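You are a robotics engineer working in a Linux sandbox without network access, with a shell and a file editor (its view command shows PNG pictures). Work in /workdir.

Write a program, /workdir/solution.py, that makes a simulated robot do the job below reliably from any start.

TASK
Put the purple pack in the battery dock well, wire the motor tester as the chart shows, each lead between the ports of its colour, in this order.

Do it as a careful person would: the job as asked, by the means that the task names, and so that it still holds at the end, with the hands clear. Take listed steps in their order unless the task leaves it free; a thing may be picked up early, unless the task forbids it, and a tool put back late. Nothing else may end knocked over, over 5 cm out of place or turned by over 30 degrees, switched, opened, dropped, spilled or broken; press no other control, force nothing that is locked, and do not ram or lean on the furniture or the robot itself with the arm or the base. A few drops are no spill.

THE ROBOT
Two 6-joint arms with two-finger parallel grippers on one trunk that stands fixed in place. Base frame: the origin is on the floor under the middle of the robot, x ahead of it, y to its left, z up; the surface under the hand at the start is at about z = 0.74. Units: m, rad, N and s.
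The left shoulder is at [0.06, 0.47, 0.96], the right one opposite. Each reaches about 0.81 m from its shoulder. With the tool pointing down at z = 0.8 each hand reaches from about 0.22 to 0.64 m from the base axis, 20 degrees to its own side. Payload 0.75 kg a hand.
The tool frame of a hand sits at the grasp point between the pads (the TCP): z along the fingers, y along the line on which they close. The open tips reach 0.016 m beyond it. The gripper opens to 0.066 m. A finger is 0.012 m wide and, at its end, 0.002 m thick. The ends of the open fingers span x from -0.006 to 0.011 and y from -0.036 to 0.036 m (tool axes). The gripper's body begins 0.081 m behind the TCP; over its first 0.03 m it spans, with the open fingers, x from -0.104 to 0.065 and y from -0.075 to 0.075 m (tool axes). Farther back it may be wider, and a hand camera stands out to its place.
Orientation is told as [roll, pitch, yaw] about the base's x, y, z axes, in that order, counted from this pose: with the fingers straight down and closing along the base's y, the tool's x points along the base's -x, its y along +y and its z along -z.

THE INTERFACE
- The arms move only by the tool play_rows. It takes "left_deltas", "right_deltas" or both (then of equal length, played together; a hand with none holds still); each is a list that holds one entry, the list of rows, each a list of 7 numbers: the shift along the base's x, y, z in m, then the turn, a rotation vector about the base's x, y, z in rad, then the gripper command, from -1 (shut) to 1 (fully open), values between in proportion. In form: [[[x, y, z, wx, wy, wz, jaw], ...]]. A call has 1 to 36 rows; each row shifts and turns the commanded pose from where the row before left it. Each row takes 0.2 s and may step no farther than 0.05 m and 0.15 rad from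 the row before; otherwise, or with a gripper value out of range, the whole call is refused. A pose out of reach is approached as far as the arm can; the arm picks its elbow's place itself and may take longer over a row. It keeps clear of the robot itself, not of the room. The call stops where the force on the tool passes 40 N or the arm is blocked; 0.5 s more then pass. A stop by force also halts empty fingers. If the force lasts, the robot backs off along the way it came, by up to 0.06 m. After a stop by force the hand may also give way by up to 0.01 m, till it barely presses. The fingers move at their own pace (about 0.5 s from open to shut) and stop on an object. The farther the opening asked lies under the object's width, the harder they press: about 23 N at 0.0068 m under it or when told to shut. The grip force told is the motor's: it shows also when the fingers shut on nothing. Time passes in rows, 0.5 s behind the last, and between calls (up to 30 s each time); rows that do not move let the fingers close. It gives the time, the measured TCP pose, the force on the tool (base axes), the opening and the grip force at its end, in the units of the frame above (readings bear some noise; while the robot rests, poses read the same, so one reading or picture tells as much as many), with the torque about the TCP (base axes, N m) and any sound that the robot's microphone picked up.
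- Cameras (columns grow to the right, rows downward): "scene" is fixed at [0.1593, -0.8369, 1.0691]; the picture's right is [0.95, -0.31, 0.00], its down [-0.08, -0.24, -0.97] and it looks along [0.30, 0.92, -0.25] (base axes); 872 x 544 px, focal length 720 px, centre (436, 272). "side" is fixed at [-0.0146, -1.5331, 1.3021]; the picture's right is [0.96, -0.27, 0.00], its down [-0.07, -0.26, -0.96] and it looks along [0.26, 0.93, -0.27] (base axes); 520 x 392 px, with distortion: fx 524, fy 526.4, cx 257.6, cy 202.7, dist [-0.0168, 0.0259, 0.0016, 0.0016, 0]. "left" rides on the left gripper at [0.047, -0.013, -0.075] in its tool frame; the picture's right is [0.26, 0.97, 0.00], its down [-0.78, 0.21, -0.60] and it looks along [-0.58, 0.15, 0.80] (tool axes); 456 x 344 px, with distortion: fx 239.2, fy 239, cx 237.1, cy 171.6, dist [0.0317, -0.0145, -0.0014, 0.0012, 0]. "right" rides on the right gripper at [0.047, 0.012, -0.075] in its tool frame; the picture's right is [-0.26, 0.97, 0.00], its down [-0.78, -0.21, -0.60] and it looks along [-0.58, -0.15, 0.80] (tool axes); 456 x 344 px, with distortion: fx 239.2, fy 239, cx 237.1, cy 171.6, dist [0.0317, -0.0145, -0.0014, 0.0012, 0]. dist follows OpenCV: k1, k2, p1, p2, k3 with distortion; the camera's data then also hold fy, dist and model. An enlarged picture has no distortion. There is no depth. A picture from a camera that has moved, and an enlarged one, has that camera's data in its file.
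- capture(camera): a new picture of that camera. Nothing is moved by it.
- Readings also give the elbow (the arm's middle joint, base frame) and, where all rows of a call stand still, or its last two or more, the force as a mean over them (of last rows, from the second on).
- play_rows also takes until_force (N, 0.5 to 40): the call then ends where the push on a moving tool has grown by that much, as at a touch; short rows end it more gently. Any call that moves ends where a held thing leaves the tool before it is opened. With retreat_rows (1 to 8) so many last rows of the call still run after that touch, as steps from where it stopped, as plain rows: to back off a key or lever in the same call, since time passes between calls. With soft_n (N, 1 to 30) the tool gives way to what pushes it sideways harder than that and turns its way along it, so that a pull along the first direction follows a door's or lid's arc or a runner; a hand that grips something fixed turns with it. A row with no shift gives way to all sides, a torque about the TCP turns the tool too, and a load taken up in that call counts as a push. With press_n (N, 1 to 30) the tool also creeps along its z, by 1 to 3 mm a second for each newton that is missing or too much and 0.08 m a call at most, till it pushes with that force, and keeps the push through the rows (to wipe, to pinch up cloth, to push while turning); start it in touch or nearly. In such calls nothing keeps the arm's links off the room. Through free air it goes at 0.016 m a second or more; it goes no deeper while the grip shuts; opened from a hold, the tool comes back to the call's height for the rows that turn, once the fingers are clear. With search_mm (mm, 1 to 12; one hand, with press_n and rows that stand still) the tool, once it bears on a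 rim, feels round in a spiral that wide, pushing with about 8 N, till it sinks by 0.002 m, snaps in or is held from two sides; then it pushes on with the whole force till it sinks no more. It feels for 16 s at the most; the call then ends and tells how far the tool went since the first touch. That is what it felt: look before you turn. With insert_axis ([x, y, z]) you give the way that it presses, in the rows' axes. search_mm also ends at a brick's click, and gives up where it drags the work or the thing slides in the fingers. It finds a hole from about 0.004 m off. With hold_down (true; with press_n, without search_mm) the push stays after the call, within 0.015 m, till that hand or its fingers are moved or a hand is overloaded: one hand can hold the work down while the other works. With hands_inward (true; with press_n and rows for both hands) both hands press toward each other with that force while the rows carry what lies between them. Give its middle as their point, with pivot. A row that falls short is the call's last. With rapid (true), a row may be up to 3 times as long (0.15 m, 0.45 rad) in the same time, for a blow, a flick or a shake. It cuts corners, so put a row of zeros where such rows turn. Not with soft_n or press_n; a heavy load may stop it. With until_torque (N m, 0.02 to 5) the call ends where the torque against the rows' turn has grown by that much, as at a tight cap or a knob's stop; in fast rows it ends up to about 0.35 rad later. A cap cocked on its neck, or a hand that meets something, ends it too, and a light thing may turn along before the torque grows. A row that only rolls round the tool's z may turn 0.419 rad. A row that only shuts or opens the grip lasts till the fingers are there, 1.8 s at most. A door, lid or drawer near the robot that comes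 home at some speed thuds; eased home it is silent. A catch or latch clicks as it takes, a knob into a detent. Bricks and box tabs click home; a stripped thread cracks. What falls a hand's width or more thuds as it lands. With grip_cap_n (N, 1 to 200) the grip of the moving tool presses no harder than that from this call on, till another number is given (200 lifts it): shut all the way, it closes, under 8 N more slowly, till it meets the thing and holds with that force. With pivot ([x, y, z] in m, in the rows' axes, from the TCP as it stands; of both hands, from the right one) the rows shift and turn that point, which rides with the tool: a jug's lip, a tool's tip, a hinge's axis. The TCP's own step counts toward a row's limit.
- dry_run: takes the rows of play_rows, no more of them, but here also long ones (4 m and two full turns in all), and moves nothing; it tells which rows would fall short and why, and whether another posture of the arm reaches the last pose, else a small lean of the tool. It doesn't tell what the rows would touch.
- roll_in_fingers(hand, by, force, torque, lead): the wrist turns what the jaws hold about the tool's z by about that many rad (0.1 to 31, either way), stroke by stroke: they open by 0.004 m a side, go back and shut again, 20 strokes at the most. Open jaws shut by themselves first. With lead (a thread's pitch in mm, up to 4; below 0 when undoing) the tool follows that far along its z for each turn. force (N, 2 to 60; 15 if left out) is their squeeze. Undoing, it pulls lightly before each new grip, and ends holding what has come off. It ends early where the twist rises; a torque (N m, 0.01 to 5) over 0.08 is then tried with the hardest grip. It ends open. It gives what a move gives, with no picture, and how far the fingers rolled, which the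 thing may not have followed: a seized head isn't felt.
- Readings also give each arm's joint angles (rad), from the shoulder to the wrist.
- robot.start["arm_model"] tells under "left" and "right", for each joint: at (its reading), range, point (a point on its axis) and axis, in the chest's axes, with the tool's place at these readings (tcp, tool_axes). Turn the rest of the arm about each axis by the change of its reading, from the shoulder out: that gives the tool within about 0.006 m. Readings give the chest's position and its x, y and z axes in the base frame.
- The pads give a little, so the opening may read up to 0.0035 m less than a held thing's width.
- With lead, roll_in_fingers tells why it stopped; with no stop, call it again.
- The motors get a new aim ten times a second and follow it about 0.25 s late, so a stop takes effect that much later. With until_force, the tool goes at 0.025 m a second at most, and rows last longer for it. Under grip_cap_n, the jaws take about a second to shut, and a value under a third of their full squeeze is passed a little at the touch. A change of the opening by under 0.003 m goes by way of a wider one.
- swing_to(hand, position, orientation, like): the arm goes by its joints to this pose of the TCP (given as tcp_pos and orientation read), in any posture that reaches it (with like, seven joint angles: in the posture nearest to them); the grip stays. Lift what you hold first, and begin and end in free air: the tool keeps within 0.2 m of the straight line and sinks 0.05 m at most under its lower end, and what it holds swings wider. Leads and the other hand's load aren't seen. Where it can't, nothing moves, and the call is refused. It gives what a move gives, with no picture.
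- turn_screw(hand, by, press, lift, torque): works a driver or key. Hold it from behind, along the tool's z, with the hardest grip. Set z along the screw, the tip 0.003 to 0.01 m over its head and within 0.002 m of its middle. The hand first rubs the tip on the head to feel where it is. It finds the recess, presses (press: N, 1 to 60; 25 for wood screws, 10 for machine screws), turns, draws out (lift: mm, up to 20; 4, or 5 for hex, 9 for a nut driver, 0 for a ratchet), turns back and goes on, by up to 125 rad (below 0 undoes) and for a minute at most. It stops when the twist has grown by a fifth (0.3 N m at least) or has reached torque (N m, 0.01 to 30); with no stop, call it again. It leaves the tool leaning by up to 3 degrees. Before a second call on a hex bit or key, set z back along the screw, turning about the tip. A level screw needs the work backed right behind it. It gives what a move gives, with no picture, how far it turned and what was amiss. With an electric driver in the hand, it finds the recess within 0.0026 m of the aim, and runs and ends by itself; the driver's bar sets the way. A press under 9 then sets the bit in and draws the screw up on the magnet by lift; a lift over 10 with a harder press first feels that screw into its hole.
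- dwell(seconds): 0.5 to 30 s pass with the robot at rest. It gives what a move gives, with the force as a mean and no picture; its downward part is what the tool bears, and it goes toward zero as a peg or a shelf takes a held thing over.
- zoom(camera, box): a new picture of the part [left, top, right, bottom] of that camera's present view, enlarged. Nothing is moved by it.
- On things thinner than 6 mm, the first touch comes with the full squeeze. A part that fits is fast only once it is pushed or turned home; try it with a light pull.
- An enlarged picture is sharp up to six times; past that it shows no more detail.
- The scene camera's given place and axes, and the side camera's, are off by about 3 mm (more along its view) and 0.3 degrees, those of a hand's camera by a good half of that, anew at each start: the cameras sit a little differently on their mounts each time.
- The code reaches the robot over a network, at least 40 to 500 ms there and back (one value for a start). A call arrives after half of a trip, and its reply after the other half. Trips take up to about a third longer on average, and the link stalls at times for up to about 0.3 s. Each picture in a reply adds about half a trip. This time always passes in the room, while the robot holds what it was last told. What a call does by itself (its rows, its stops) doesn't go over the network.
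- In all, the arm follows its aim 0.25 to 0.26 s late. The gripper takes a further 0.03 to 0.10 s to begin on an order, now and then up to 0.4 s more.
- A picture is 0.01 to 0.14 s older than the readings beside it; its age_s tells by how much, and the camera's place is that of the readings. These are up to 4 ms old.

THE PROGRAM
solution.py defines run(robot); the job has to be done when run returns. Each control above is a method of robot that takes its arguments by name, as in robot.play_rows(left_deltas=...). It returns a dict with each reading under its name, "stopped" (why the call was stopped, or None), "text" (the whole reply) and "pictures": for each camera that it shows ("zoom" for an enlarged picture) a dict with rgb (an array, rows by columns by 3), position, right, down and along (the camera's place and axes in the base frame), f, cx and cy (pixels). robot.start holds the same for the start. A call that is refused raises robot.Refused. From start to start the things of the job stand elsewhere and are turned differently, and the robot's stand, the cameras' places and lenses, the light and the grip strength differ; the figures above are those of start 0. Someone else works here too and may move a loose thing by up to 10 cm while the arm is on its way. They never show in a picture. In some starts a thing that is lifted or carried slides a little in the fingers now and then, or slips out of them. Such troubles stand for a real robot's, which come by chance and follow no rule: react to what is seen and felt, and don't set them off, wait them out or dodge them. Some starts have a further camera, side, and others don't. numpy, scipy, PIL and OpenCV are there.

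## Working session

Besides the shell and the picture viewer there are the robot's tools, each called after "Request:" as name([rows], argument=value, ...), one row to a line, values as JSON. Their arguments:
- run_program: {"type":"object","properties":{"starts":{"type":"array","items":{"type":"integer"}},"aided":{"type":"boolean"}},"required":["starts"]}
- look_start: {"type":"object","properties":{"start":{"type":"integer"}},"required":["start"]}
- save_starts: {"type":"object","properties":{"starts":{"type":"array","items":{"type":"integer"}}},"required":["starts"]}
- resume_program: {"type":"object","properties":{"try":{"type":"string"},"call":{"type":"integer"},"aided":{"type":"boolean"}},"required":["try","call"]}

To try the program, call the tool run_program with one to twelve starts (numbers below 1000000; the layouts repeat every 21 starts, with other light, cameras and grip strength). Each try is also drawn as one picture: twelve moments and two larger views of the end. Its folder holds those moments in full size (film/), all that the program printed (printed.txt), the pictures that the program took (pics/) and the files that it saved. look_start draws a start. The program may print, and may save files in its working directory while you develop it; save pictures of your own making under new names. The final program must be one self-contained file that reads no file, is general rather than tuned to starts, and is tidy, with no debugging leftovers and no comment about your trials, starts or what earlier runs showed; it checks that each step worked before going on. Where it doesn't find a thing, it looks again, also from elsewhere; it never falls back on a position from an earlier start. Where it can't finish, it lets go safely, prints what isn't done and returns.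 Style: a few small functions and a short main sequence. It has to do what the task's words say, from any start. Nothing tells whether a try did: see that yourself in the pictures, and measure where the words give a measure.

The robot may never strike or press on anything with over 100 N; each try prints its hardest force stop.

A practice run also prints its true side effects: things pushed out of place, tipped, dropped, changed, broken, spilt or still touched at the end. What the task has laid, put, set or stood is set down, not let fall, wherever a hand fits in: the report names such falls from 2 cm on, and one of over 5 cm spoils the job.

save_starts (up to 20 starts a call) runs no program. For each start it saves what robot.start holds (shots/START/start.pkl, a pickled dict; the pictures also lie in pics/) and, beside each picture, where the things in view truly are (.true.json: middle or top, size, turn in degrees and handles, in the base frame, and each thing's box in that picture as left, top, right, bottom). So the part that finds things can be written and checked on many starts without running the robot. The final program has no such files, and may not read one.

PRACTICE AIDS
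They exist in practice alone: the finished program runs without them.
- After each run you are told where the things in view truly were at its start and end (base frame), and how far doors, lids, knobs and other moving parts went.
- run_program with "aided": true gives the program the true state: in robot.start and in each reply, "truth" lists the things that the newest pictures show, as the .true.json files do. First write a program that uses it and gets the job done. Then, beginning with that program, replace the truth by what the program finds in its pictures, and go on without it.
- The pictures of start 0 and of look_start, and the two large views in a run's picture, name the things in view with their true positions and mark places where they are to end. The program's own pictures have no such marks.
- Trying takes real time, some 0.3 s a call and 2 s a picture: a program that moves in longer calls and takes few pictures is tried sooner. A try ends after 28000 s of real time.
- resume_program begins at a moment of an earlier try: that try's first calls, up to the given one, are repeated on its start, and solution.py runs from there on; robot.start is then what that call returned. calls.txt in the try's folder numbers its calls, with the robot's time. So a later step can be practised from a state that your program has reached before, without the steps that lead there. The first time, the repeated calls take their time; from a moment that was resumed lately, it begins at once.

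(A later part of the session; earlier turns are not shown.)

```bash
cd /workdir/src; cat h_leads.py
```

```text
# ---------------------------------------------------------------- finding a plug

MIDDLE = mm(-120, 170, 0)


def clutter(views, places):
    """How little of the bare mat the views show at these places, from 0 to 1."""
    seen = np.array([view.shows(places) for view in views])
    bare = np.array([sample(greenness(view.rgb), view.pixel(places)) for view in views])
    return 1 - ((bare * seen).sum(0) / (seen.sum(0) + 0.01)).mean()


def rate_plugs(bench, views, colour, wanted):
    """Cost, arm and plug for each loose plug that the views show; the wanted arm is preferred."""
    anchor, beside = bench.anchor(colour), mm(*itertools.product((-17, -13, -9, 9, 13, 17), (-6, 0, 6)))
    for plug in bench.loose_plugs(views, colour, *((MIDDLE, 0.5) if anchor is None else (anchor, 0.22)))[:4]:
        places = plug.p + beside @ [unit(np.cross(plug.axis, UP)), plug.axis]
        cost = 4 * clutter(views, places) + 12 * ramp(plug.score, 0.45, 0.2)
        for arm in bench.arms if plug.score > 0.22 else []:
            doubt = sum(2 if miss.arm is arm else 1 for miss in bench.misses_at(plug))
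            yield cost + doubt + plan_grasp(bench, arm, plug).cost + 3.5 * (arm is not wanted), arm, plug


def look_around(bench, target, looks):
    """Views of the target by the arm that gets there best; a look is distance, heading and lean."""
    arm = min(bench.arms, key=lambda arm: arm.side * (target[1] - arm.errors[13]) + 0.08 * arm.parked)
    spin = bench.failures and bench.rng.uniform(-20, 20)
    return [look_at(bench, arm, target, distance, heading * arm.side + spin, lean) for distance, heading, lean in looks]


def searches(bench, colour):
    """Ever wider sets of views in which a loose plug of the colour may show."""
    anchor = bench.anchor(colour)
    if bench.hint is not None:
        yield look_around(bench, bench.hint, [(0.15, 75, 0), (0.13, -10, 0)])
    elif anchor is None:
        yield bench.overview
    if anchor is not None:
        yield look_around(bench, anchor * [1, 1, 0] - X * 0.05, [(0.26, -15, 0), (0.24, 70, 0), (0.19, 10, 35)])
    for arm in sorted(bench.arms, key=lambda arm: arm.parked):
        survey(bench, arm)
        yield bench.overview


def choose_plug(bench, colour, wanted):
    """The arm and the loose plug that promise the best grasp, and the views that show it."""
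    choices = [(np.inf,)]
    for views in searches(bench, colour):
        choices += [(*choice, views) for choice in rate_plugs(bench, views, colour, wanted)]
        choice = min(choices, key=lambda choice: choice[0])
        if choice[0] < 10:
            break
    if choice[0] == np.inf:
        raise Setback("no plug within reach" if choices[1:] else "no plug in sight")
    return choice[1:]


def follow_plug(bench, views, plug, reach):
    """The plug found anew in close views."""
    found = bench.loose_plugs(views, plug.colour, plug.p, reach)
    plug = max(found, key=lambda other: other.score - 3 * np.linalg.norm(other.p - plug.p), default=None)
    if plug is None or plug.score < 0.28:
        raise Setback("the plug is not where it was")
    bench.hint = plug.p
    return plug


def fit_lying(views, plug, found):
    """The exact pose of a loose plug, from its last pose or the one just found; a flat one may lie on any side."""
    spread = np.r_[mm(1, 1, 1.5), 0.06, 0.06, 0.25 if plug.keyed else 0.01]
    guesses = [Plug(plug.colour, found.p, found.R @ rot_z(k * np.pi / 4)) for k in range(4 if plug.keyed else 1)]
    return max((fit_plug(views, guess, spread) for guess in (plug, *guesses)), key=lambda fit: fit.score)


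# ---------------------------------------------------------------- handling a plug

def close_in(bench, arm, plug, views):
    """Brings the open fingers up to the plug with a look at each stage; gives its exact pose."""
    if views is bench.overview:
        heading = heading_of(needed(plan_grasp(bench, arm, plug), "to grasp from").R)
        views = [look_at(bench, arm, plug.p, 0.1, heading - 65 * np.sign(heading - 25 * arm.side), 0)]
        seen = follow_plug(bench, views, plug, 0.12)
        plug = plug if np.linalg.norm(views[0].pixel(seen.p) - views[0].pixel(plug.p)) < 8 else seen
    arm.opening = opening_for(plug)
    for distance, loyalty in ((0.055, 0), (0.02, 0.5)):
        grasp = needed(plan_grasp(bench, arm, plug, loyalty), "to grasp from")
        travel(bench, arm, grasp.p - grasp.R[:, 2] * distance, grasp.R, least=grasp.p[2] + 0.7 * distance)
        views = [*views[-2:], arm.look(close=distance < 0.03)]
        plug = fit_lying(views, plug, follow_plug(bench, views, plug, 0.025))
    return plug


def take(arm, plug, grasp):
    """Shuts the fingers on the plug from close by, lifts it and measures how it sits in them."""
    arm.move(*[(grasp.p - grasp.R[:, 2] * distance, grasp.R) for distance in mm(13, 6)], speed=0.5)
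    arm.settle(grasp.p - grasp.R[:, 2] * 4 * MM, grasp.R, tolerance=2 * MM, tries=2)
    arm.nudge(grasp.p, grasp.R, push=0)
    arm.settle(grasp.p, grasp.R, tolerance=1.3 * MM, tries=2, push=0)
    if np.linalg.norm(arm.pose()[0] - grasp.p) > 5.5 * MM:
        raise Setback("something keeps the fingers from the plug")
    held = plug.within(*arm.pose(np.zeros(3)))
    arm.grip(0, grip_cap_n=200)
    if not 2 * held.size[0] - 3 * MM < arm.gap < 2 * held.size[1] + 0.2 * MM:
        raise Setback("the fingers have not shut on the plug alone")
    arm.held = held.gripped(arm.gap)
    arm.lift(0.035)
    measure_held(arm)


def grasp_plug(bench, arm, plug, views):
    bench.hint = plug.p
    try:
        exact = close_in(bench, arm, plug, views)
        if exact.score < 0.27:
            raise Setback("the plug's outline is unclear")
        take(arm, exact, needed(plan_grasp(bench, arm, exact, 4), "to grasp from"))
    except Setback:
        bench.misses.append(Option(0, arm, plug.p, arm.pose()[1]))
        raise


def measure_held(arm, play=0.15):
    """Measures the plug's pose in the fingers from a close view; `play` is how far it may have turned in them."""
    if not -3 * MM < arm.gap - arm.held.girth < 0.2 * MM:
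        raise Setback("the plug is not squarely between the fingers")
    view = arm.look(close=True)
    view = view.within(*view.tool)
    view.free = np.ones_like(view.free)
    expected = arm.held.gripped(arm.gap)
    sideways = np.abs(expected.R[1]) > 0.7
    spread = np.r_[np.where(sideways, 1, [2, 2, 3]) * MM, np.where(sideways, play, [0.02, 0.02, 0.04])]
    held = fit_plug([view], expected, spread)
    if held.score < 0.25:
        raise Setback("the plug cannot be made out in the fingers")
    arm.held = held
    if not -7 * MM < (PAD - held.p) @ held.axis < 8 * MM:
        raise Setback("the plug is held too near its end")


def pivot(bench, arm):
    """Lowers the loosely held plug's tail onto a box's edge, which tips it toward the fingers' line."""
    pose = needed(plan_pivot(bench, arm, bench.anchor(arm.held.colour)), "to pivot in")
    edge = pose.p + pose.R @ (EDGE_AFTER + mm(0, 0, 5) - PAD), pose.R
    travel(bench, arm, *edge, at=EDGE_BEFORE, least=0.05)
    arm.look()
    arm.settle(*edge, EDGE_BEFORE - mm(0, 0, 4), tolerance=1.2 * MM)
    arm.grip(0, grip_cap_n=8)
    for share in np.linspace(0.3, 1, 7):
        arm.nudge(*edge, EDGE_BEFORE + (EDGE_AFTER - EDGE_BEFORE) * share, push=2.5 * ramp(share, 0.5, 0.9))
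    arm.grip(0, grip_cap_n=200)
    arm.move(*[(edge[0] + pose.R @ mm(x, 0, -z), pose.R) for x, z in ((8, 1), (20, 40))], at=EDGE_AFTER, speed=0.5)
    turn = rot_y(np.radians(50 - arm.held.slant))
    arm.held = Plug(arm.held.colour, PAD + turn @ (arm.held.p - PAD), turn @ arm.held.R)
    measure_held(arm, 0.25)


def lay_down(bench, arm):
    """Lays the held plug on bare mat: before its partner if that is in, else where both arms reach it."""
    anchor = bench.anchor(arm.held.colour)
    if anchor is None:
        places = [np.r_[np.array([x, arm.side * y]) + arm.errors[12:14], 0] for x in (0.3, 0.33, 0.36, 0.39) for y in (0.02, 0.07)]
    else:
        places = [np.array([min(anchor[0] - 0.125, -0.095), anchor[1] + y, 0]) for y in mm(-50, -25, 0, 25, 50)]
    patch = mm(*itertools.product(range(-24, 25, 8), range(-30, 31, 10), [0]))
    spots = sorted(((6 * clutter(bench.overview, place + patch), place) for place in places), key=lambda spot: spot[0])
    azimuth = arm.side * np.pi / 2 if anchor is None else np.pi
    pose = needed(plan_release(bench, arm, arm.held, spots[:3], azimuth), "to lay the plug down in")
    travel(bench, arm, pose.p + UP * 0.012, pose.R, least=0.07)
    arm.move((pose.p, pose.R), speed=0.3)
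    arm.grip(opening_for(arm.held))
    arm.held, bench.hint = None, pose.p * [1, 1, 0]
    arm.back_off(0.05)


def let_go(bench, arm):
    """After a setback: sets down what the shut fingers hold, opens them and rises."""
    bench.hint = arm.pose()[0] * [1, 1, 0]
    with contextlib.suppress(Setback):
        if arm.held and arm.gap > MM:
            arm.lift(0.025)
            return lay_down(bench, arm)
        if arm.gap > 30 * MM:
            arm.lift(0.02)
            arm.move((BESIDE_DOCK + UP * arm.pose()[0][2], arm.pose()[1]), speed=0.5)
    arm.held = None
    with contextlib.suppress(Setback):
        if arm.gap > MM:
            arm.touch_down()
    with contextlib.suppress(Setback):
        arm.grip(min(arm.gap + 0.018, FULL_OPENING), grip_cap_n=200)
        arm.lift(0.04)


# ---------------------------------------------------------------- plugging in

def trail_lead(bench, arm, port):
    """Lifts the lead clear of the others and lands its far plug aside of the hand's way to the port.

    That is on the mat, or on the tester's top where the lead is too short to reach the mat.
    """
    if port.p[0] > 0.04:
        landing, side, lean = mm(-32, 128, 34), -1, 30
    else:
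        landing, side, lean = np.array([-0.165, port.p[1] - 0.075 * arm.side, 0]), -arm.side, 0
    landing = landing + (bench.failures > 2) * bench.rng.uniform(-1, 1, 3) * mm(15, 20, 0)
    hang, R = landing + mm(-10, -48 * side, 205 - 0.7 * lean), tool(80 * side, lean)
    travel(bench, arm, hang + UP * 0.02, R, least=hang[2] + 0.02)
    inward = unit((port.p - landing) * [1, 1, 0])
    arm.move((hang, R), (landing + inward * 0.075 + UP * 0.115, tool(50 * side, 20 + lean / 2)), speed=0.5)
    bench.hint = np.r_[port.p[:2], landing[2]] - inward * 0.125


def find_hole(arm, port, stance):
    """Dips the pin into the port, and after a miss at the places around it; tells whether it went in."""
    tip, R = arm.held.tip, stance @ arm.held.R.T
    for shift in mm((0, 0), (1.6, 0), (-1.6, 0), (0, 1.6), (0, -1.6), (3.2, 0), (-3.2, 0)):
        p = port.p + rot_z(np.radians(heading_of(R))) @ np.r_[shift, 0]
        arm.descend(p + UP * 1.5 * MM, R, tip)
        arm.shift(p - UP * 3 * MM, tip)
        for push in (1.5, 4):
            arm.nudge(np.r_[arm.pose(tip)[0][:2], p[2] - 4.5 * MM], arm.pose()[1], tip, push)
            if arm.pose(tip)[0][2] < p[2] - 2.8 * MM:
                return True
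        arm.nudge(*arm.pose(), push=0)
    return False


def press_home(arm, port, stance):
    """Pushes harder step by step till the plug snaps in or gives way in the fingers; tells whether it snapped."""
    tip, R, force = arm.held.tip, stance @ arm.held.R.T, 2
    for _ in range(24):
        before = arm.pose(tip)[0][2]
        arm.nudge(np.r_[port.p[:2], before - 2.5 * MM], R, tip, force)
        sunk = before - arm.pose(tip)[0][2]
        if "snap" in arm.heard or force > 16 or np.linalg.norm((arm.pose(tip)[0] - port.p)[:2]) > 5.5 * MM:
            break
        force = force + 2.5 if sunk < MM else max(force - 2, 1) if sunk > 3.5 * MM else force
    arm.nudge(np.r_[port.p[:2], arm.pose(tip)[0][2] - MM], R, tip, force)
    arm.nudge(*arm.pose(), push=0)
    return "snap" in arm.heard


def insert(bench, arm, port):
    """Plugs the held plug in and lets go of it; if it does not snap home, it stays in the fingers."""
    stance = needed(plan_insertion(bench, arm, port, arm.held), "to plug in from").R @ arm.held.R
    R = stance @ arm.held.R.T
    for offset in mm((-40, 0, 45), (0, 0, 22)):
        travel(bench, arm, port.p + rot_z(np.radians(heading_of(R))) @ offset, R, at=arm.held.tip, least=0.05)
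        arm.look()
    measure_held(arm)
    if needs_pivot(bench, arm, port, 65):
        return
    arm.move((port.p + UP * 11 * MM, stance @ arm.held.R.T), at=arm.held.tip, speed=0.4)
    measure_held(arm, 0.05)
    arm.heard.discard("snap")
    if find_hole(arm, port, stance) and press_home(arm, port, stance):
        port.filled, girth, arm.held = True, arm.held.girth, None
        arm.grip(girth + 7 * MM)
        arm.back_off(0.045)
    else:
        arm.lift(0.03)
        measure_held(arm, 0.25)


def pull_out(bench, arm, port):
    """Takes a plug out of its port again."""
    port.filled = False
    grasp = plan_insertion(bench, arm, port)
    port.filled = True
    arm.opening = opening_for(port.seat)
    travel(bench, arm, needed(grasp, "to unplug from").p - grasp.R[:, 2] * 0.03, grasp.R, least=0.08)
    arm.look()
    take(arm, port.seat, grasp)
    port.filled = False
    arm.heard.discard("pop")


def is_seated(view, port):
    plug = fit_plug([view], port.seat, np.r_[mm(0.6, 0.6, 3), 0.02, 0.02, 0.03])
    return plug.score > 0.26 and abs(plug.p[2] - port.seat.p[2]) < 2.5 * MM


def is_bare(view, port):
    match = edge_responses(view, np.array(hole(port.colour, *port.p / MM)), [], 3)[0]
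    return match.max(1).sum() > 3.5


def inspect(bench):
    """Looks at the plugs that were put in. A pop that no bare hole explains is blamed on those that stay unseen."""
    unseen, missing = [], len(bench.missing)
    for arm, y in zip(bench.arms, (0.247, 0.046)):
        ports = [port for port in bench.ports if port.filled and abs(port.p[1] - y) < 0.1]
        for heading, lean in ((25, 30), (-40, 25), (0, 35), (50, 15), (-20, 10)):
            if ports:
                look_at(bench, arm, np.mean([port.seat.p for port in ports], 0), 0.1, heading, lean)
                view = arm.look(close=True)
                for port in ports:
                    port.filled = not is_bare(view, port)
                ports = [port for port in ports if port.filled and not is_seated(view, port)]
        unseen += ports
    for port in unseen if bench.popped and len(bench.missing) == missing else []:
        port.filled = False
    for arm in bench.arms:
        arm.heard.clear()
    bench.hint = None


# ---------------------------------------------------------------- wiring

def fetch(bench, arm, colour):
    """Gets a loose plug into the arm's fingers; one that only the other arm reaches is passed over."""
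    for _ in range(4):
        taker, plug, views = choose_plug(bench, colour, arm)
        grasp_plug(bench, taker, plug, views)
        if taker is arm:
            return
        lay_down(bench, taker)
    raise Setback("the plug cannot be passed over")


def needs_pivot(bench, arm, port, limit):
    return arm.held.slant > limit or plan_insertion(bench, arm, port, arm.held).cost == np.inf


def plug_in(bench, arm, port):
    """Brings the held plug into the port."""
    for _ in range(3):
        for limit in (57, 65):
            if needs_pivot(bench, arm, port, limit):
                pivot(bench, arm)
        if not 33 < arm.held.slant < 65:
            raise Setback("the plug sits askew in the fingers")
        if bench.anchor(port.colour) is None:
            trail_lead(bench, arm, port)
        else:
            bench.hint = None
        insert(bench, arm, port)
        if port.filled:
            return
    raise Setback("the plug does not snap in")


def wire_next(bench):
    """Puts the next missing plug in. If a lead's second plug keeps escaping, the lead is started over."""
    if bench.popped:
        inspect(bench)
    if not bench.missing:
        return
    port = bench.missing[0]
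    ports = bench.leads[port.colour]
    if port.colour not in bench.workers:
        bench.workers[port.colour] = min(bench.arms, key=lambda arm: sum(plan_insertion(bench, arm, p).cost for p in ports))
    arm = bench.workers[port.colour]
    if bench.failures % 4 == 3 and ports[0].filled:
        port = ports[0]
        pull_out(bench, arm, port)
    else:
        if port.name == "pack":
            check_docked(bench, arm)
        fetch(bench, arm, port.colour)
    plug_in(bench, arm, port)


# ---------------------------------------------------------------- the main sequence

def persist(bench, step, *arguments):
    """Repeats the step till it ends without a setback; tells whether it did."""
    bench.misses = []
    for bench.failures in range(10):
        try:
            step(bench, *arguments)
            return True
        except (Setback, ValueError, cv2.error) as setback:
            print(f"Setback in {step.__name__}: {setback}")
            for arm in bench.arms:
                if arm.opening == 0:
                    let_go(bench, arm)
    return False


def start_up(robot):
    origin, _ = find_bench(robot.start["pictures"]["scene"])
    return Bench([Arm(robot, name, origin) for name in ("left", "right")])


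def wire_all(bench):
    for _ in range(2 * len(bench.ports)):
        if not bench.missing or not persist(bench, wire_next):
            return
        if not bench.missing:
            persist(bench, inspect)


def run(robot):
    bench = start_up(robot)
    if persist(bench, dock_pack) and persist(bench, survey, bench.arms[0]):
        wire_all(bench)
    for arm in bench.arms:
        persist(bench, park, arm)
    if bench.pack is None:
        print("Not done: the pack is not in its dock.")
    for port in bench.missing:
        print(f"Not done: the {port.colour} lead is not in the {port.name}.")
```

```bash
cd /workdir/src; cat e_plan.py f_job.py g_pack.py
```

```text
# ---------------------------------------------------------------- planning

@dataclass
class Port:
    name: str
    colour: str
    p: np.ndarray
    filled: bool = False

    @property
    def seat(self):
        """The pose of a plug that is right home."""
        return Plug(self.colour, self.p + UP * FRONT, frame(-UP, Y))


@dataclass(order=True)
class Option:
    """A pose of an arm's pads; lower costs are better."""
    cost: float
    arm: Arm = field(compare=False, default=None)
    p: np.ndarray = field(compare=False, default=None)
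    R: np.ndarray = field(compare=False, default=None)


# The part of the robot's own stand that reaches over the table, in the base frame.
STAND = mm(0, 190, -600, 600, 775, 830)


def block(x, y, z, pitch=16):
    return np.array(list(itertools.product(*(np.linspace(a, b, (b - a) // pitch + 2) for a, b in (x, y, z))))) * MM


def hand_points(gap, side):
    """Points on the fingers, the gripper's body and its two cameras, from the pads."""
    parts = [block((-36, 33), (-75, 75), (-96, -81), 24), block((-30, 30), (-30, 30), (-200, -130), 40),
             block((41, 65), (-12, 12), (-91, -67)) + [0, 13 * MM * side, 0],
             mm(*[(x, y, z) for x, z in ((-103, -95), (-113, -117), (-75, -100), (-50, -105)) for y in (-22, 0, 22)])]
    for sections in (finger_sections(gap, -1), finger_sections(gap, 1)):
        parts += [a + (b - a) * t for a, b in zip(sections, sections[1:]) for t in (0, 0.25, 0.5, 0.75)]
    return np.concatenate(parts) - PAD


def strain(q):
    """How near joint angles come to a stretched arm, a straight wrist or a limit."""
    easy, hard = np.array([0.8, 0.5, -1.8, -2.2, -2.5]), np.array([0.5, 0.2, -2.08, -2.85, -2.95])
    shares = (easy - [q[2], q[4], -q[4], -abs(q[3]), -abs(q[5])]) / (easy - hard)
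    return np.inf if shares.max() > 1 else 2 * (np.maximum(shares, 0)**2).sum()


def crowding(bench, options, gap):
    """How near the hand comes to the table, the chart, the stand or an obstacle, for each of the options."""
    arm = options[0].arm
    local = hand_points(gap, arm.side)
    points = np.array([option.p + local @ option.R.T for option in options], np.float32)
    room = np.minimum(points[..., 2], 0.85 * (bench.depth - points[..., 0]) + 0.5 * points[..., 2])
    for box in np.float32([*bench.obstacles, STAND + np.repeat(arm.errors[12:], 2)]):
        outside = np.maximum(box[0::2] - points, points - box[1::2])
        room = np.minimum(room, np.linalg.norm(np.maximum(outside, 0), axis=2) + np.minimum(outside.max(2), 0))
    lever = np.linalg.norm(local, axis=1)
    least = (room / lever)[:, lever > 25 * MM].min(1)
    return np.where((least < 0.04) | (room.min(1) < -0.5 * MM), np.inf, 2 * ramp(least, 0.2, 0.04)**2)


def best(bench, options, gap):
    """The option of one arm that costs least, with strain and crowding counted in."""
    options = [Option(o.cost + strain(o.arm.solve(o.p, o.R)), o.arm, o.p, o.R) for o in options if o.R[2, 2] < -0.4]
    options = sorted(o for o in options if o.cost < np.inf)[:150]
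    if options:
        for option, extra in zip(options, crowding(bench, options, gap)):
            option.cost += extra
    return min(options, default=Option(np.inf))


def needed(option, what):
    if option.cost == np.inf:
        raise Setback("no pose " + what)
    return option


def plan_view(bench, arm, target, distance, heading, lean):
    """A pose from which the camera sees the target beyond the fingertips."""
    options, ahead = [], np.array([-0.1 * distance, 0, distance])
    for spin, more, roll in itertools.product((0, -25, 25, -50, 50, -90, 90), (0, -15, 15, -30, 30), (0, -15, 15, -30, 30)):
        R = tool(heading + spin, lean + more, roll)
        options.append(Option(abs(spin) / 50 + abs(more) / 30 + abs(roll) / 30, arm, target - R @ ahead, R))
    return best(bench, options, FULL_OPENING)


def opening_for(plug):
    return 2 * plug.size[1] + 10 * MM


def plan_grasp(bench, arm, plug, loyalty=0):
    """The fingers close across the body, at a slant that spares the pivoting if there is room for that.

    Otherwise they take the plug near their tips, since it slides deeper as it is pivoted.
    `loyalty` favours the hand's present axes; those that have failed on this plug are avoided.
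    """
    failed = [miss.R for miss in bench.misses_at(plug) if miss.arm is arm]
    options, tips = [], np.concatenate([finger_sections(opening_for(plug), side)[0] for side in (-1, 1)]) - PAD
    rolls = [(side + roll, abs(roll) / 12) for side in (0, 180) for roll in (-16, -8, 0, 8, 16)]
    rolls += [(side + roll, 1 + abs(roll) / 40) for side in (90, 270) for roll in (-36, -24, -12, 0, 12, 24, 36)]
    for roll, penalty in rolls if plug.keyed else [(roll, 0) for roll in range(0, 360, 10)]:
        for slant in (40, 46, 52, 70, 80, 90, 100, 110, 120, 130):
            R = plug.R @ rot_z(np.radians(roll)) @ rot_y(-np.radians(slant))
            shallow = (slant > 60) * (2.5 if plug.keyed else 1.2) * MM
            p = plug.p - shallow * R[:, 2]
            points = p + tips @ R.T
            lift = max(0, (ground(points, bench.solids) - points[:, 2]).max() + 0.4 * MM)
            cost = abs(slant - 46) / 40 if slant < 60 else 1.2 + ramp(slant, 90, 130)
            cost += (loyalty and loyalty * angle(R, arm.pose()[1])) + sum(2 * ramp(angle(R, old), 0.8, 0.2) for old in failed)
            if lift + shallow < 4.6 * MM:
                options.append(Option(cost + penalty + 2 * R[2, 1]**2 + (lift / 0.005)**2, arm, p + UP * lift, R))
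    return best(bench, options, opening_for(plug))


def heading_of(R):
    return np.degrees(np.arctan2(-R[0, 1], R[1, 1]))


def plan_insertion(bench, arm, port, held=None):
    held, options = held or Plug(port.colour, PAD, rot_y(np.radians(48))), []
    for spin in (0, 180) if held.keyed else range(-80, 90, 10):
        R = tool(spin, 0) @ held.R.T
        options.append(Option((heading_of(R) / 60)**2, arm, port.seat.p + R @ (PAD - held.p), R))
    return best(bench, options, 20 * MM)


def plan_release(bench, arm, held, spots, azimuth):
    """A pose that lays the held plug on one of the spots (cost, place), pointing about that way.

    A flat plug that is held on edge is rolled, so that it comes to lie on its broad side.
    """
    options, rolls = [], [(-0.66, 0), (0.66, 0), (0, 3)] if held.on_edge else [(0, 0)]
    for (cost, spot), spin, dip, (roll, penalty) in itertools.product(spots, range(-150, 181, 30), range(0, 61, 15), rolls):
        axis = direction(azimuth + np.radians(spin), np.radians(dip))
        R = frame(axis, np.cross(axis, UP)) @ rot_z(roll) @ rot_y(-np.radians(held.slant))
        p = spot + UP * max((12 + 6 * abs(roll)) * MM, 5 * MM - held.size[2] * axis[2]) + R @ (PAD - held.p)
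        options.append(Option(cost + penalty + abs(spin) / 90 + (dip / 35)**2, arm, p, R))
    return best(bench, options, opening_for(held))


EDGE_BEFORE, EDGE_AFTER = mm(-11.5, 0, 30), mm(-9.3, 0, 1.5)


def plan_pivot(bench, arm, anchor):
    """The pose in which the edge of a box has pushed the held plug's tail up against the fingers."""
    edges = [(mm(-63, y, 34), 0) for y in (100, 120, 140, 160, 180, 200, 295)]
    edges += [(bench.pack[0] + mm(-47.5, 0, 25), 0), (bench.pack[0] + mm(-15, -23, 25), 90)]
    options = []
    for (point, heading), lean, roll in itertools.product(edges, (-5, 5, 12, 20), (-20, -10, 0, 10, 20)):
        R = tool(heading, lean, roll)
        pull = 0 if anchor is None else (max(np.linalg.norm(point - anchor) - 0.11, 0) / 0.035)**2
        cost = ((lean - 5) / 15)**2 + (roll / 12)**2 + pull + (point[2] < TOP)
        options.append(Option(cost, arm, point - R @ (EDGE_AFTER + mm(0, 0, 5) - PAD), R))
    return best(bench, options, 12 * MM)


DOCKED = mm(0, 0, 4), np.eye(3)
BESIDE_DOCK = mm(20, -110, 0)
PACK_LIFT = 24 * MM


def pack_grips():
    """Costs and poses of the pads in the pack's frame; the fingertips stay above the dock's walls."""
    for raised, heading, lean, along in itertools.product((0, 4), (0, 180), range(-32, 45, 8), (-12, 0, 12)):
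        R = tool(heading, lean)
        depth = ((finger_sections(0, 1)[0] - PAD) @ R[2]).min()
        yield (lean / 45)**2 + abs(along) / 20 + raised, mm(along, 0, 14.5 + raised) - UP * depth, R


def plan_carry(bench, arm, start, goal):
    """The cheapest way to carry the pack level from one pose to the other: cost, grip and the pack's poses."""
    plans = [(np.inf, None, None)]
    yaw = np.arctan2(start[1][1, 0], start[1][0, 0])
    turn = rotvec(goal[1] @ rot_z(-yaw))[2]
    for spin in (turn, turn - 2 * np.pi * np.sign(turn)):
        steps = np.linspace(0, 1, int(abs(spin) / 0.4) + 3)
        way = [(np.r_[start[0][:2] + (goal[0] - start[0])[:2] * t, PACK_LIFT], rot_z(yaw + spin * t)) for t in steps]
        for cost, pad, axes in pack_grips():
            options = [Option(0, arm, p + R @ pad, R @ axes) for p, R in (start, *way, goal)]
            joints = np.array([arm.solve(option.p, option.R) for option in options])
            cost += max(map(strain, joints)) + abs(spin) / 6
            if cost < min(plan[0] for plan in plans) and np.abs(np.diff(joints, axis=0)).max() < 1.2:
                plans.append((cost + crowding(bench, options, FULL_OPENING).max(), (pad, axes), way))
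    return min(plans, key=lambda plan: plan[0])


def plan_pack(bench, arm, pose):
    """Grip, way and goal of the pack's next move: into the dock, or to where it can be gripped better."""
    plans = [(*plan_carry(bench, arm, pose, DOCKED), DOCKED)]
    for yaw in np.radians([0, 40, -40, 80, -80]) if plans[0][0] > 2.5 else []:
        halt = BESIDE_DOCK, rot_z(yaw)
        cost, grip, way = plan_carry(bench, arm, pose, halt)
        plans.append((cost + plan_carry(bench, arm, halt, DOCKED)[0] + 0.5, grip, way, halt))
    return min(plans, key=lambda plan: plan[0])


# ---------------------------------------------------------------- the job's state

# A keep-out zone for whatever stands beyond the mat's left end.
BEYOND = mm(-130, 0, 525, 900, 0, 45)
# The tester's display; the dock, the tester's lettering, the rims of the base plates and the chart's foot.
LOOKALIKES = dict(black=mm((-58, -34, 86, 166, 34, 34)),
                  white=mm((-68, 68, -42, 42, 0, 16), (38, 58, 100, 168, 34, 34), (-75, -64, 66, 241, 3, 3),
                           (-75, -64, 256, 419, 3, 3), *[(95, 150, y, y + 100, 0, 0) for y in range(0, 600, 100)]))


class Bench:
    """The arms, and what is known of the things on the bench."""

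    def __init__(self, arms):
        self.arms, self.pack, self.depth = arms, None, 0.1
        self.overview, self.rng = [], np.random.default_rng(0)
        self.workers, self.hint, self.misses, self.failures = {}, None, [], 0
        self.leads = {colour: [Port("motor", colour, mm(x, 282, 34)), Port("tester", colour, mm(x, 212, 34))]
                      for colour, x in PORT_ROW.items()}
        self.leads["white"].reverse()
        for colour, x in SUPPLY_ROW.items():
            self.leads[colour] = [Port("tester", colour, mm(x, 92, 34)), Port("pack", colour, mm(35 * np.sign(x), 0, 29))]

    def note_docked(self, p, R):
        self.pack, self.depth = (p, R), 0.1
        for colour, x in SUPPLY_ROW.items():
            self.leads[colour][1].p[:2] = (p + R @ mm(35 * np.sign(x), 0, 25))[:2]

    @property
    def ports(self):
        return [port for ports in self.leads.values() for port in ports]

    @property
    def missing(self):
        return [port for port in self.ports if not port.filled]

    @property
    def popped(self):
        """Whether a plug has been heard to come out."""
        return any("pop" in arm.heard for arm in self.arms)

    @property
    def solids(self):
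        return np.vstack([SOLIDS, mm(-48, 48, -23.5, 23.5, 0, 28.5)]) if self.pack else SOLIDS

    @property
    def obstacles(self):
        """The solids, the plugs that are in, and the loops of the finished leads."""
        boxes = [*self.solids, BEYOND]
        for ports in self.leads.values():
            points = np.array([port.p for port in ports if port.filled])
            if len(points):
                low, high = points.min(0) - mm(7, 7, 0), points.max(0) + mm(7, 7, 40 * len(points))
                boxes.append(np.c_[low, high].ravel())
        return np.array(boxes)

    def lookalikes(self, colour):
        """The corners of the fixed things that might be taken for a plug of this colour."""
        boxes = [mm(-27, 27, 312, 407, 0, 52), mm(-58, 58, -32, 32, 0, 29), BEYOND]
        if colour in PORT_ROW:
            boxes += [mm(PORT_ROW[colour] - 10, PORT_ROW[colour] + 10, y - 16, y + 16, 34, 34) for y in (187, 307)]
        else:
            boxes += [mm(SUPPLY_ROW[colour] - 9, SUPPLY_ROW[colour] + 9, 102, 134, 34, 34)]
        return [corners(box) for box in (*boxes, *LOOKALIKES.get(colour, ()))]

    def anchor(self, colour):
        """Where the cable leaves the lead's plug that is in, if one is."""
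        return next((port.seat.p - UP * TAIL for port in self.leads[colour] if port.filled), None)

    def misses_at(self, plug):
        """The grasps that have failed where this plug lies."""
        return [miss for miss in self.misses if np.linalg.norm(miss.p - plug.p) < 0.02]

    def loose_plugs(self, views, colour, centre, reach):
        """The plugs that the views show near the centre, but for those that are in."""
        region = np.repeat(centre[:2], 2) + reach * np.array([-1, 1, -1, 1])
        seats = [port.seat.p for port in self.leads[colour] if port.filled]
        plugs = find_plugs(views, colour, self.solids, self.lookalikes(colour), region)
        return [plug for plug in plugs if all(np.linalg.norm(plug.p - seat - UP * 0.01) > 0.03 for seat in seats)]


def travel(bench, arm, p, R, at=PAD, least=0.06):
    """Parks the other arm, then goes to the pose, crossing over no lower than is safe."""
    for other in bench.arms:
        if other is not arm:
            park(bench, other)
    cross(bench, arm, p, R, at, least)


def cross(bench, arm, p, R, at, least):
    here, axes = arm.pose(at)
    for height in np.arange(least, 0.25, 0.025):
        rise, fall = ((np.r_[point[:2], max(point[2], height)], turn) for point, turn in ((here, axes), (p, R)))
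        way = arm.path(arm.solve(*rise, at), *fall, at, 0.5)
        if crowding(bench, [Option(0, arm, *arm.pose(PAD, q)) for q in way], max(arm.opening, arm.gap)).max() < 1.5:
            break
    stops = [pose for pose, end in ((rise, here), (fall, p)) if pose[0][2] > end[2] + 5 * MM]
    arm.move(*stops, (p, R), at=at)


def park(bench, arm):
    if not arm.parked:
        cross(bench, arm, np.array([0.27, -0.36 * arm.side, 1.02]) + arm.errors[12:], tool(0, 0), PAD, 0.15)
        arm.parked = True


def look_at(bench, arm, target, distance, heading, lean):
    pose = needed(plan_view(bench, arm, target, distance, heading, lean), "to look from")
    arm.opening = FULL_OPENING
    travel(bench, arm, pose.p, pose.R)
    return arm.look()


# Where each hand looks to cover its half of the bench: x, y, distance, heading and lean.
SURVEY = dict(left=[(-60, 250, 220, -10, 0), (-30, 250, 120, 5, 42), (-170, 110, 190, -40, 0), (-170, 260, 200, -90, -10),
                    (-170, 440, 210, -90, -10), (-160, 380, 190, 60, -20)],
              right=[(-60, 40, 220, 10, 0), (-30, 50, 120, 0, 42), (-170, 50, 200, 80, -10), (-170, -130, 210, 90, -10),
                     (20, -120, 200, 20, 0)])


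def survey(bench, arm):
    """Takes the overview of one half, each time from other places; the pictures also calibrate the arm."""
    spots = SURVEY[arm.name] + (arm.fixes > 0) * bench.rng.uniform(-1, 1, 5) * [40, 40, 20, 35, 8]
    views = [look_at(bench, arm, mm(x, y, 0), distance * MM, heading, lean) for x, y, distance, heading, lean in spots]
    if sum(view.located for view in views) < 2:
        raise Setback("the bench cannot be made out")
    bench.overview = [view for view in bench.overview if view.hand != arm.name] + views
    return views


# ---------------------------------------------------------------- docking the pack

def sight_pack(bench, arm, views):
    """The pack's pose, from a new view aimed at the place where these views show it."""
    score, pose = max(map(find_pack, views), key=lambda found: found[0])
    for heading in (20, 80, -30) if score else ():
        bench.depth = max(0.1, pose[0][0] + 0.055)
        score, seen = find_pack(look_at(bench, arm, pose[0] + UP * 0.025, 0.13, heading, 5))
        if score > 40 and np.linalg.norm(seen[0] - pose[0]) < 0.03:
            return seen
        pose = seen or pose
    raise Setback("the pack is not in sight")


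def track_pack(view, pose):
    score, pose = fit_pack(view, pose, np.r_[mm(2, 2, 2), 0.03, 0.05, 0.03])
    if score < 22:
        raise Setback("the pack is not where it was")
    return pose


def is_docked(pose):
    miss = difference(pose, DOCKED)
    return bool(np.all(np.abs(miss) < np.r_[mm(4, 4, 3), 0.07, 0.05, 0.07]))


def check_pack_grip(arm):
    if not 42 * MM < arm.gap < 49 * MM:
        raise Setback("the pack is not between the fingers")


def grasp_pack(bench, arm, pose, pad, axes):
    arm.opening = FULL_OPENING
    for height in (0.065, 0.025):
        travel(bench, arm, pose[0] + pose[1] @ pad + UP * height, pose[1] @ axes, least=height)
        pose = track_pack(arm.look(), pose)
    p, R = pose[0] + pose[1] @ pad, pose[1] @ axes
    arm.move((p + UP * 5 * MM, R), speed=0.4)
    arm.nudge(p, R)
    arm.settle(p, R, tolerance=1.2 * MM)
    arm.grip(0, grip_cap_n=200)
    check_pack_grip(arm)


def lower_pack(arm, goal, pad, axes):
    """Measures the pack in the fingers and lowers it till it stands on the goal; off a rim it lifts and tries anew."""
    at, turn = PAD - axes.T @ pad, axes.T
    for shift in mm((0, 0, 0), (0, 0, 0), (1.5, 0, 0), (-1.5, 0, 0), (0, 1.5, 0), (0, -1.5, 0)):
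        check_pack_grip(arm)
        pose = track_pack(arm.look(), (arm.pose(at)[0], arm.pose()[1] @ turn))
        p, R = arm.pose(np.zeros(3))
        at, turn = R.T @ (pose[0] - p), R.T @ pose[1]
        p, R = goal[0] + shift, goal[1] @ turn.T
        arm.descend(p + UP * 13.5 * MM, R, at)
        arm.shift(p + UP * 9 * MM, at)
        for height, push in ((5, 0.5), (1, 0.5), (-1, 1), (-2, 2)):
            arm.nudge(p + UP * max(height * MM, arm.pose(at)[0][2] - p[2] - 5 * MM), R, at, push)
        if arm.pose(at)[0][2] < p[2] + 2.5 * MM:
            return
        arm.move((p + UP * 19 * MM, R), at=at, speed=0.3)
    raise Setback("the pack does not go down")


def release_pack(arm):
    arm.nudge(*arm.pose(), push=0)
    arm.grip(FULL_OPENING)
    arm.lift(0.05)


def move_pack(bench, arm, pose):
    cost, grip, way, goal = plan_pack(bench, arm, pose)
    if cost == np.inf:
        raise Setback("no way to carry the pack")
    grasp_pack(bench, arm, pose, *grip)
    arm.move(*[(p + R @ grip[0], R @ grip[1]) for p, R in way], speed=0.7)
    lower_pack(arm, goal, *grip)
    release_pack(arm)
    return arm.look()


def dock_pack(bench):
    """Moves the pack till it is seen to lie in the dock."""
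    arm = bench.arms[1]
    views = survey(bench, arm)
    for _ in range(4):
        pose = sight_pack(bench, arm, views)
        if is_docked(pose):
            bench.hint = None
            return bench.note_docked(*pose)
        views = [move_pack(bench, arm, pose)]
    raise Setback("the pack does not come to lie in the dock")


def check_docked(bench, arm):
    """Measures the pack anew, as it has some play in the dock."""
    pose = track_pack(look_at(bench, arm, mm(0, 0, 29), 0.11, bench.rng.uniform(-20, 20), 10), bench.pack)
    if not is_docked(pose):
        raise Setback("the pack is not seen in its dock")
    bench.note_docked(*pose)
```

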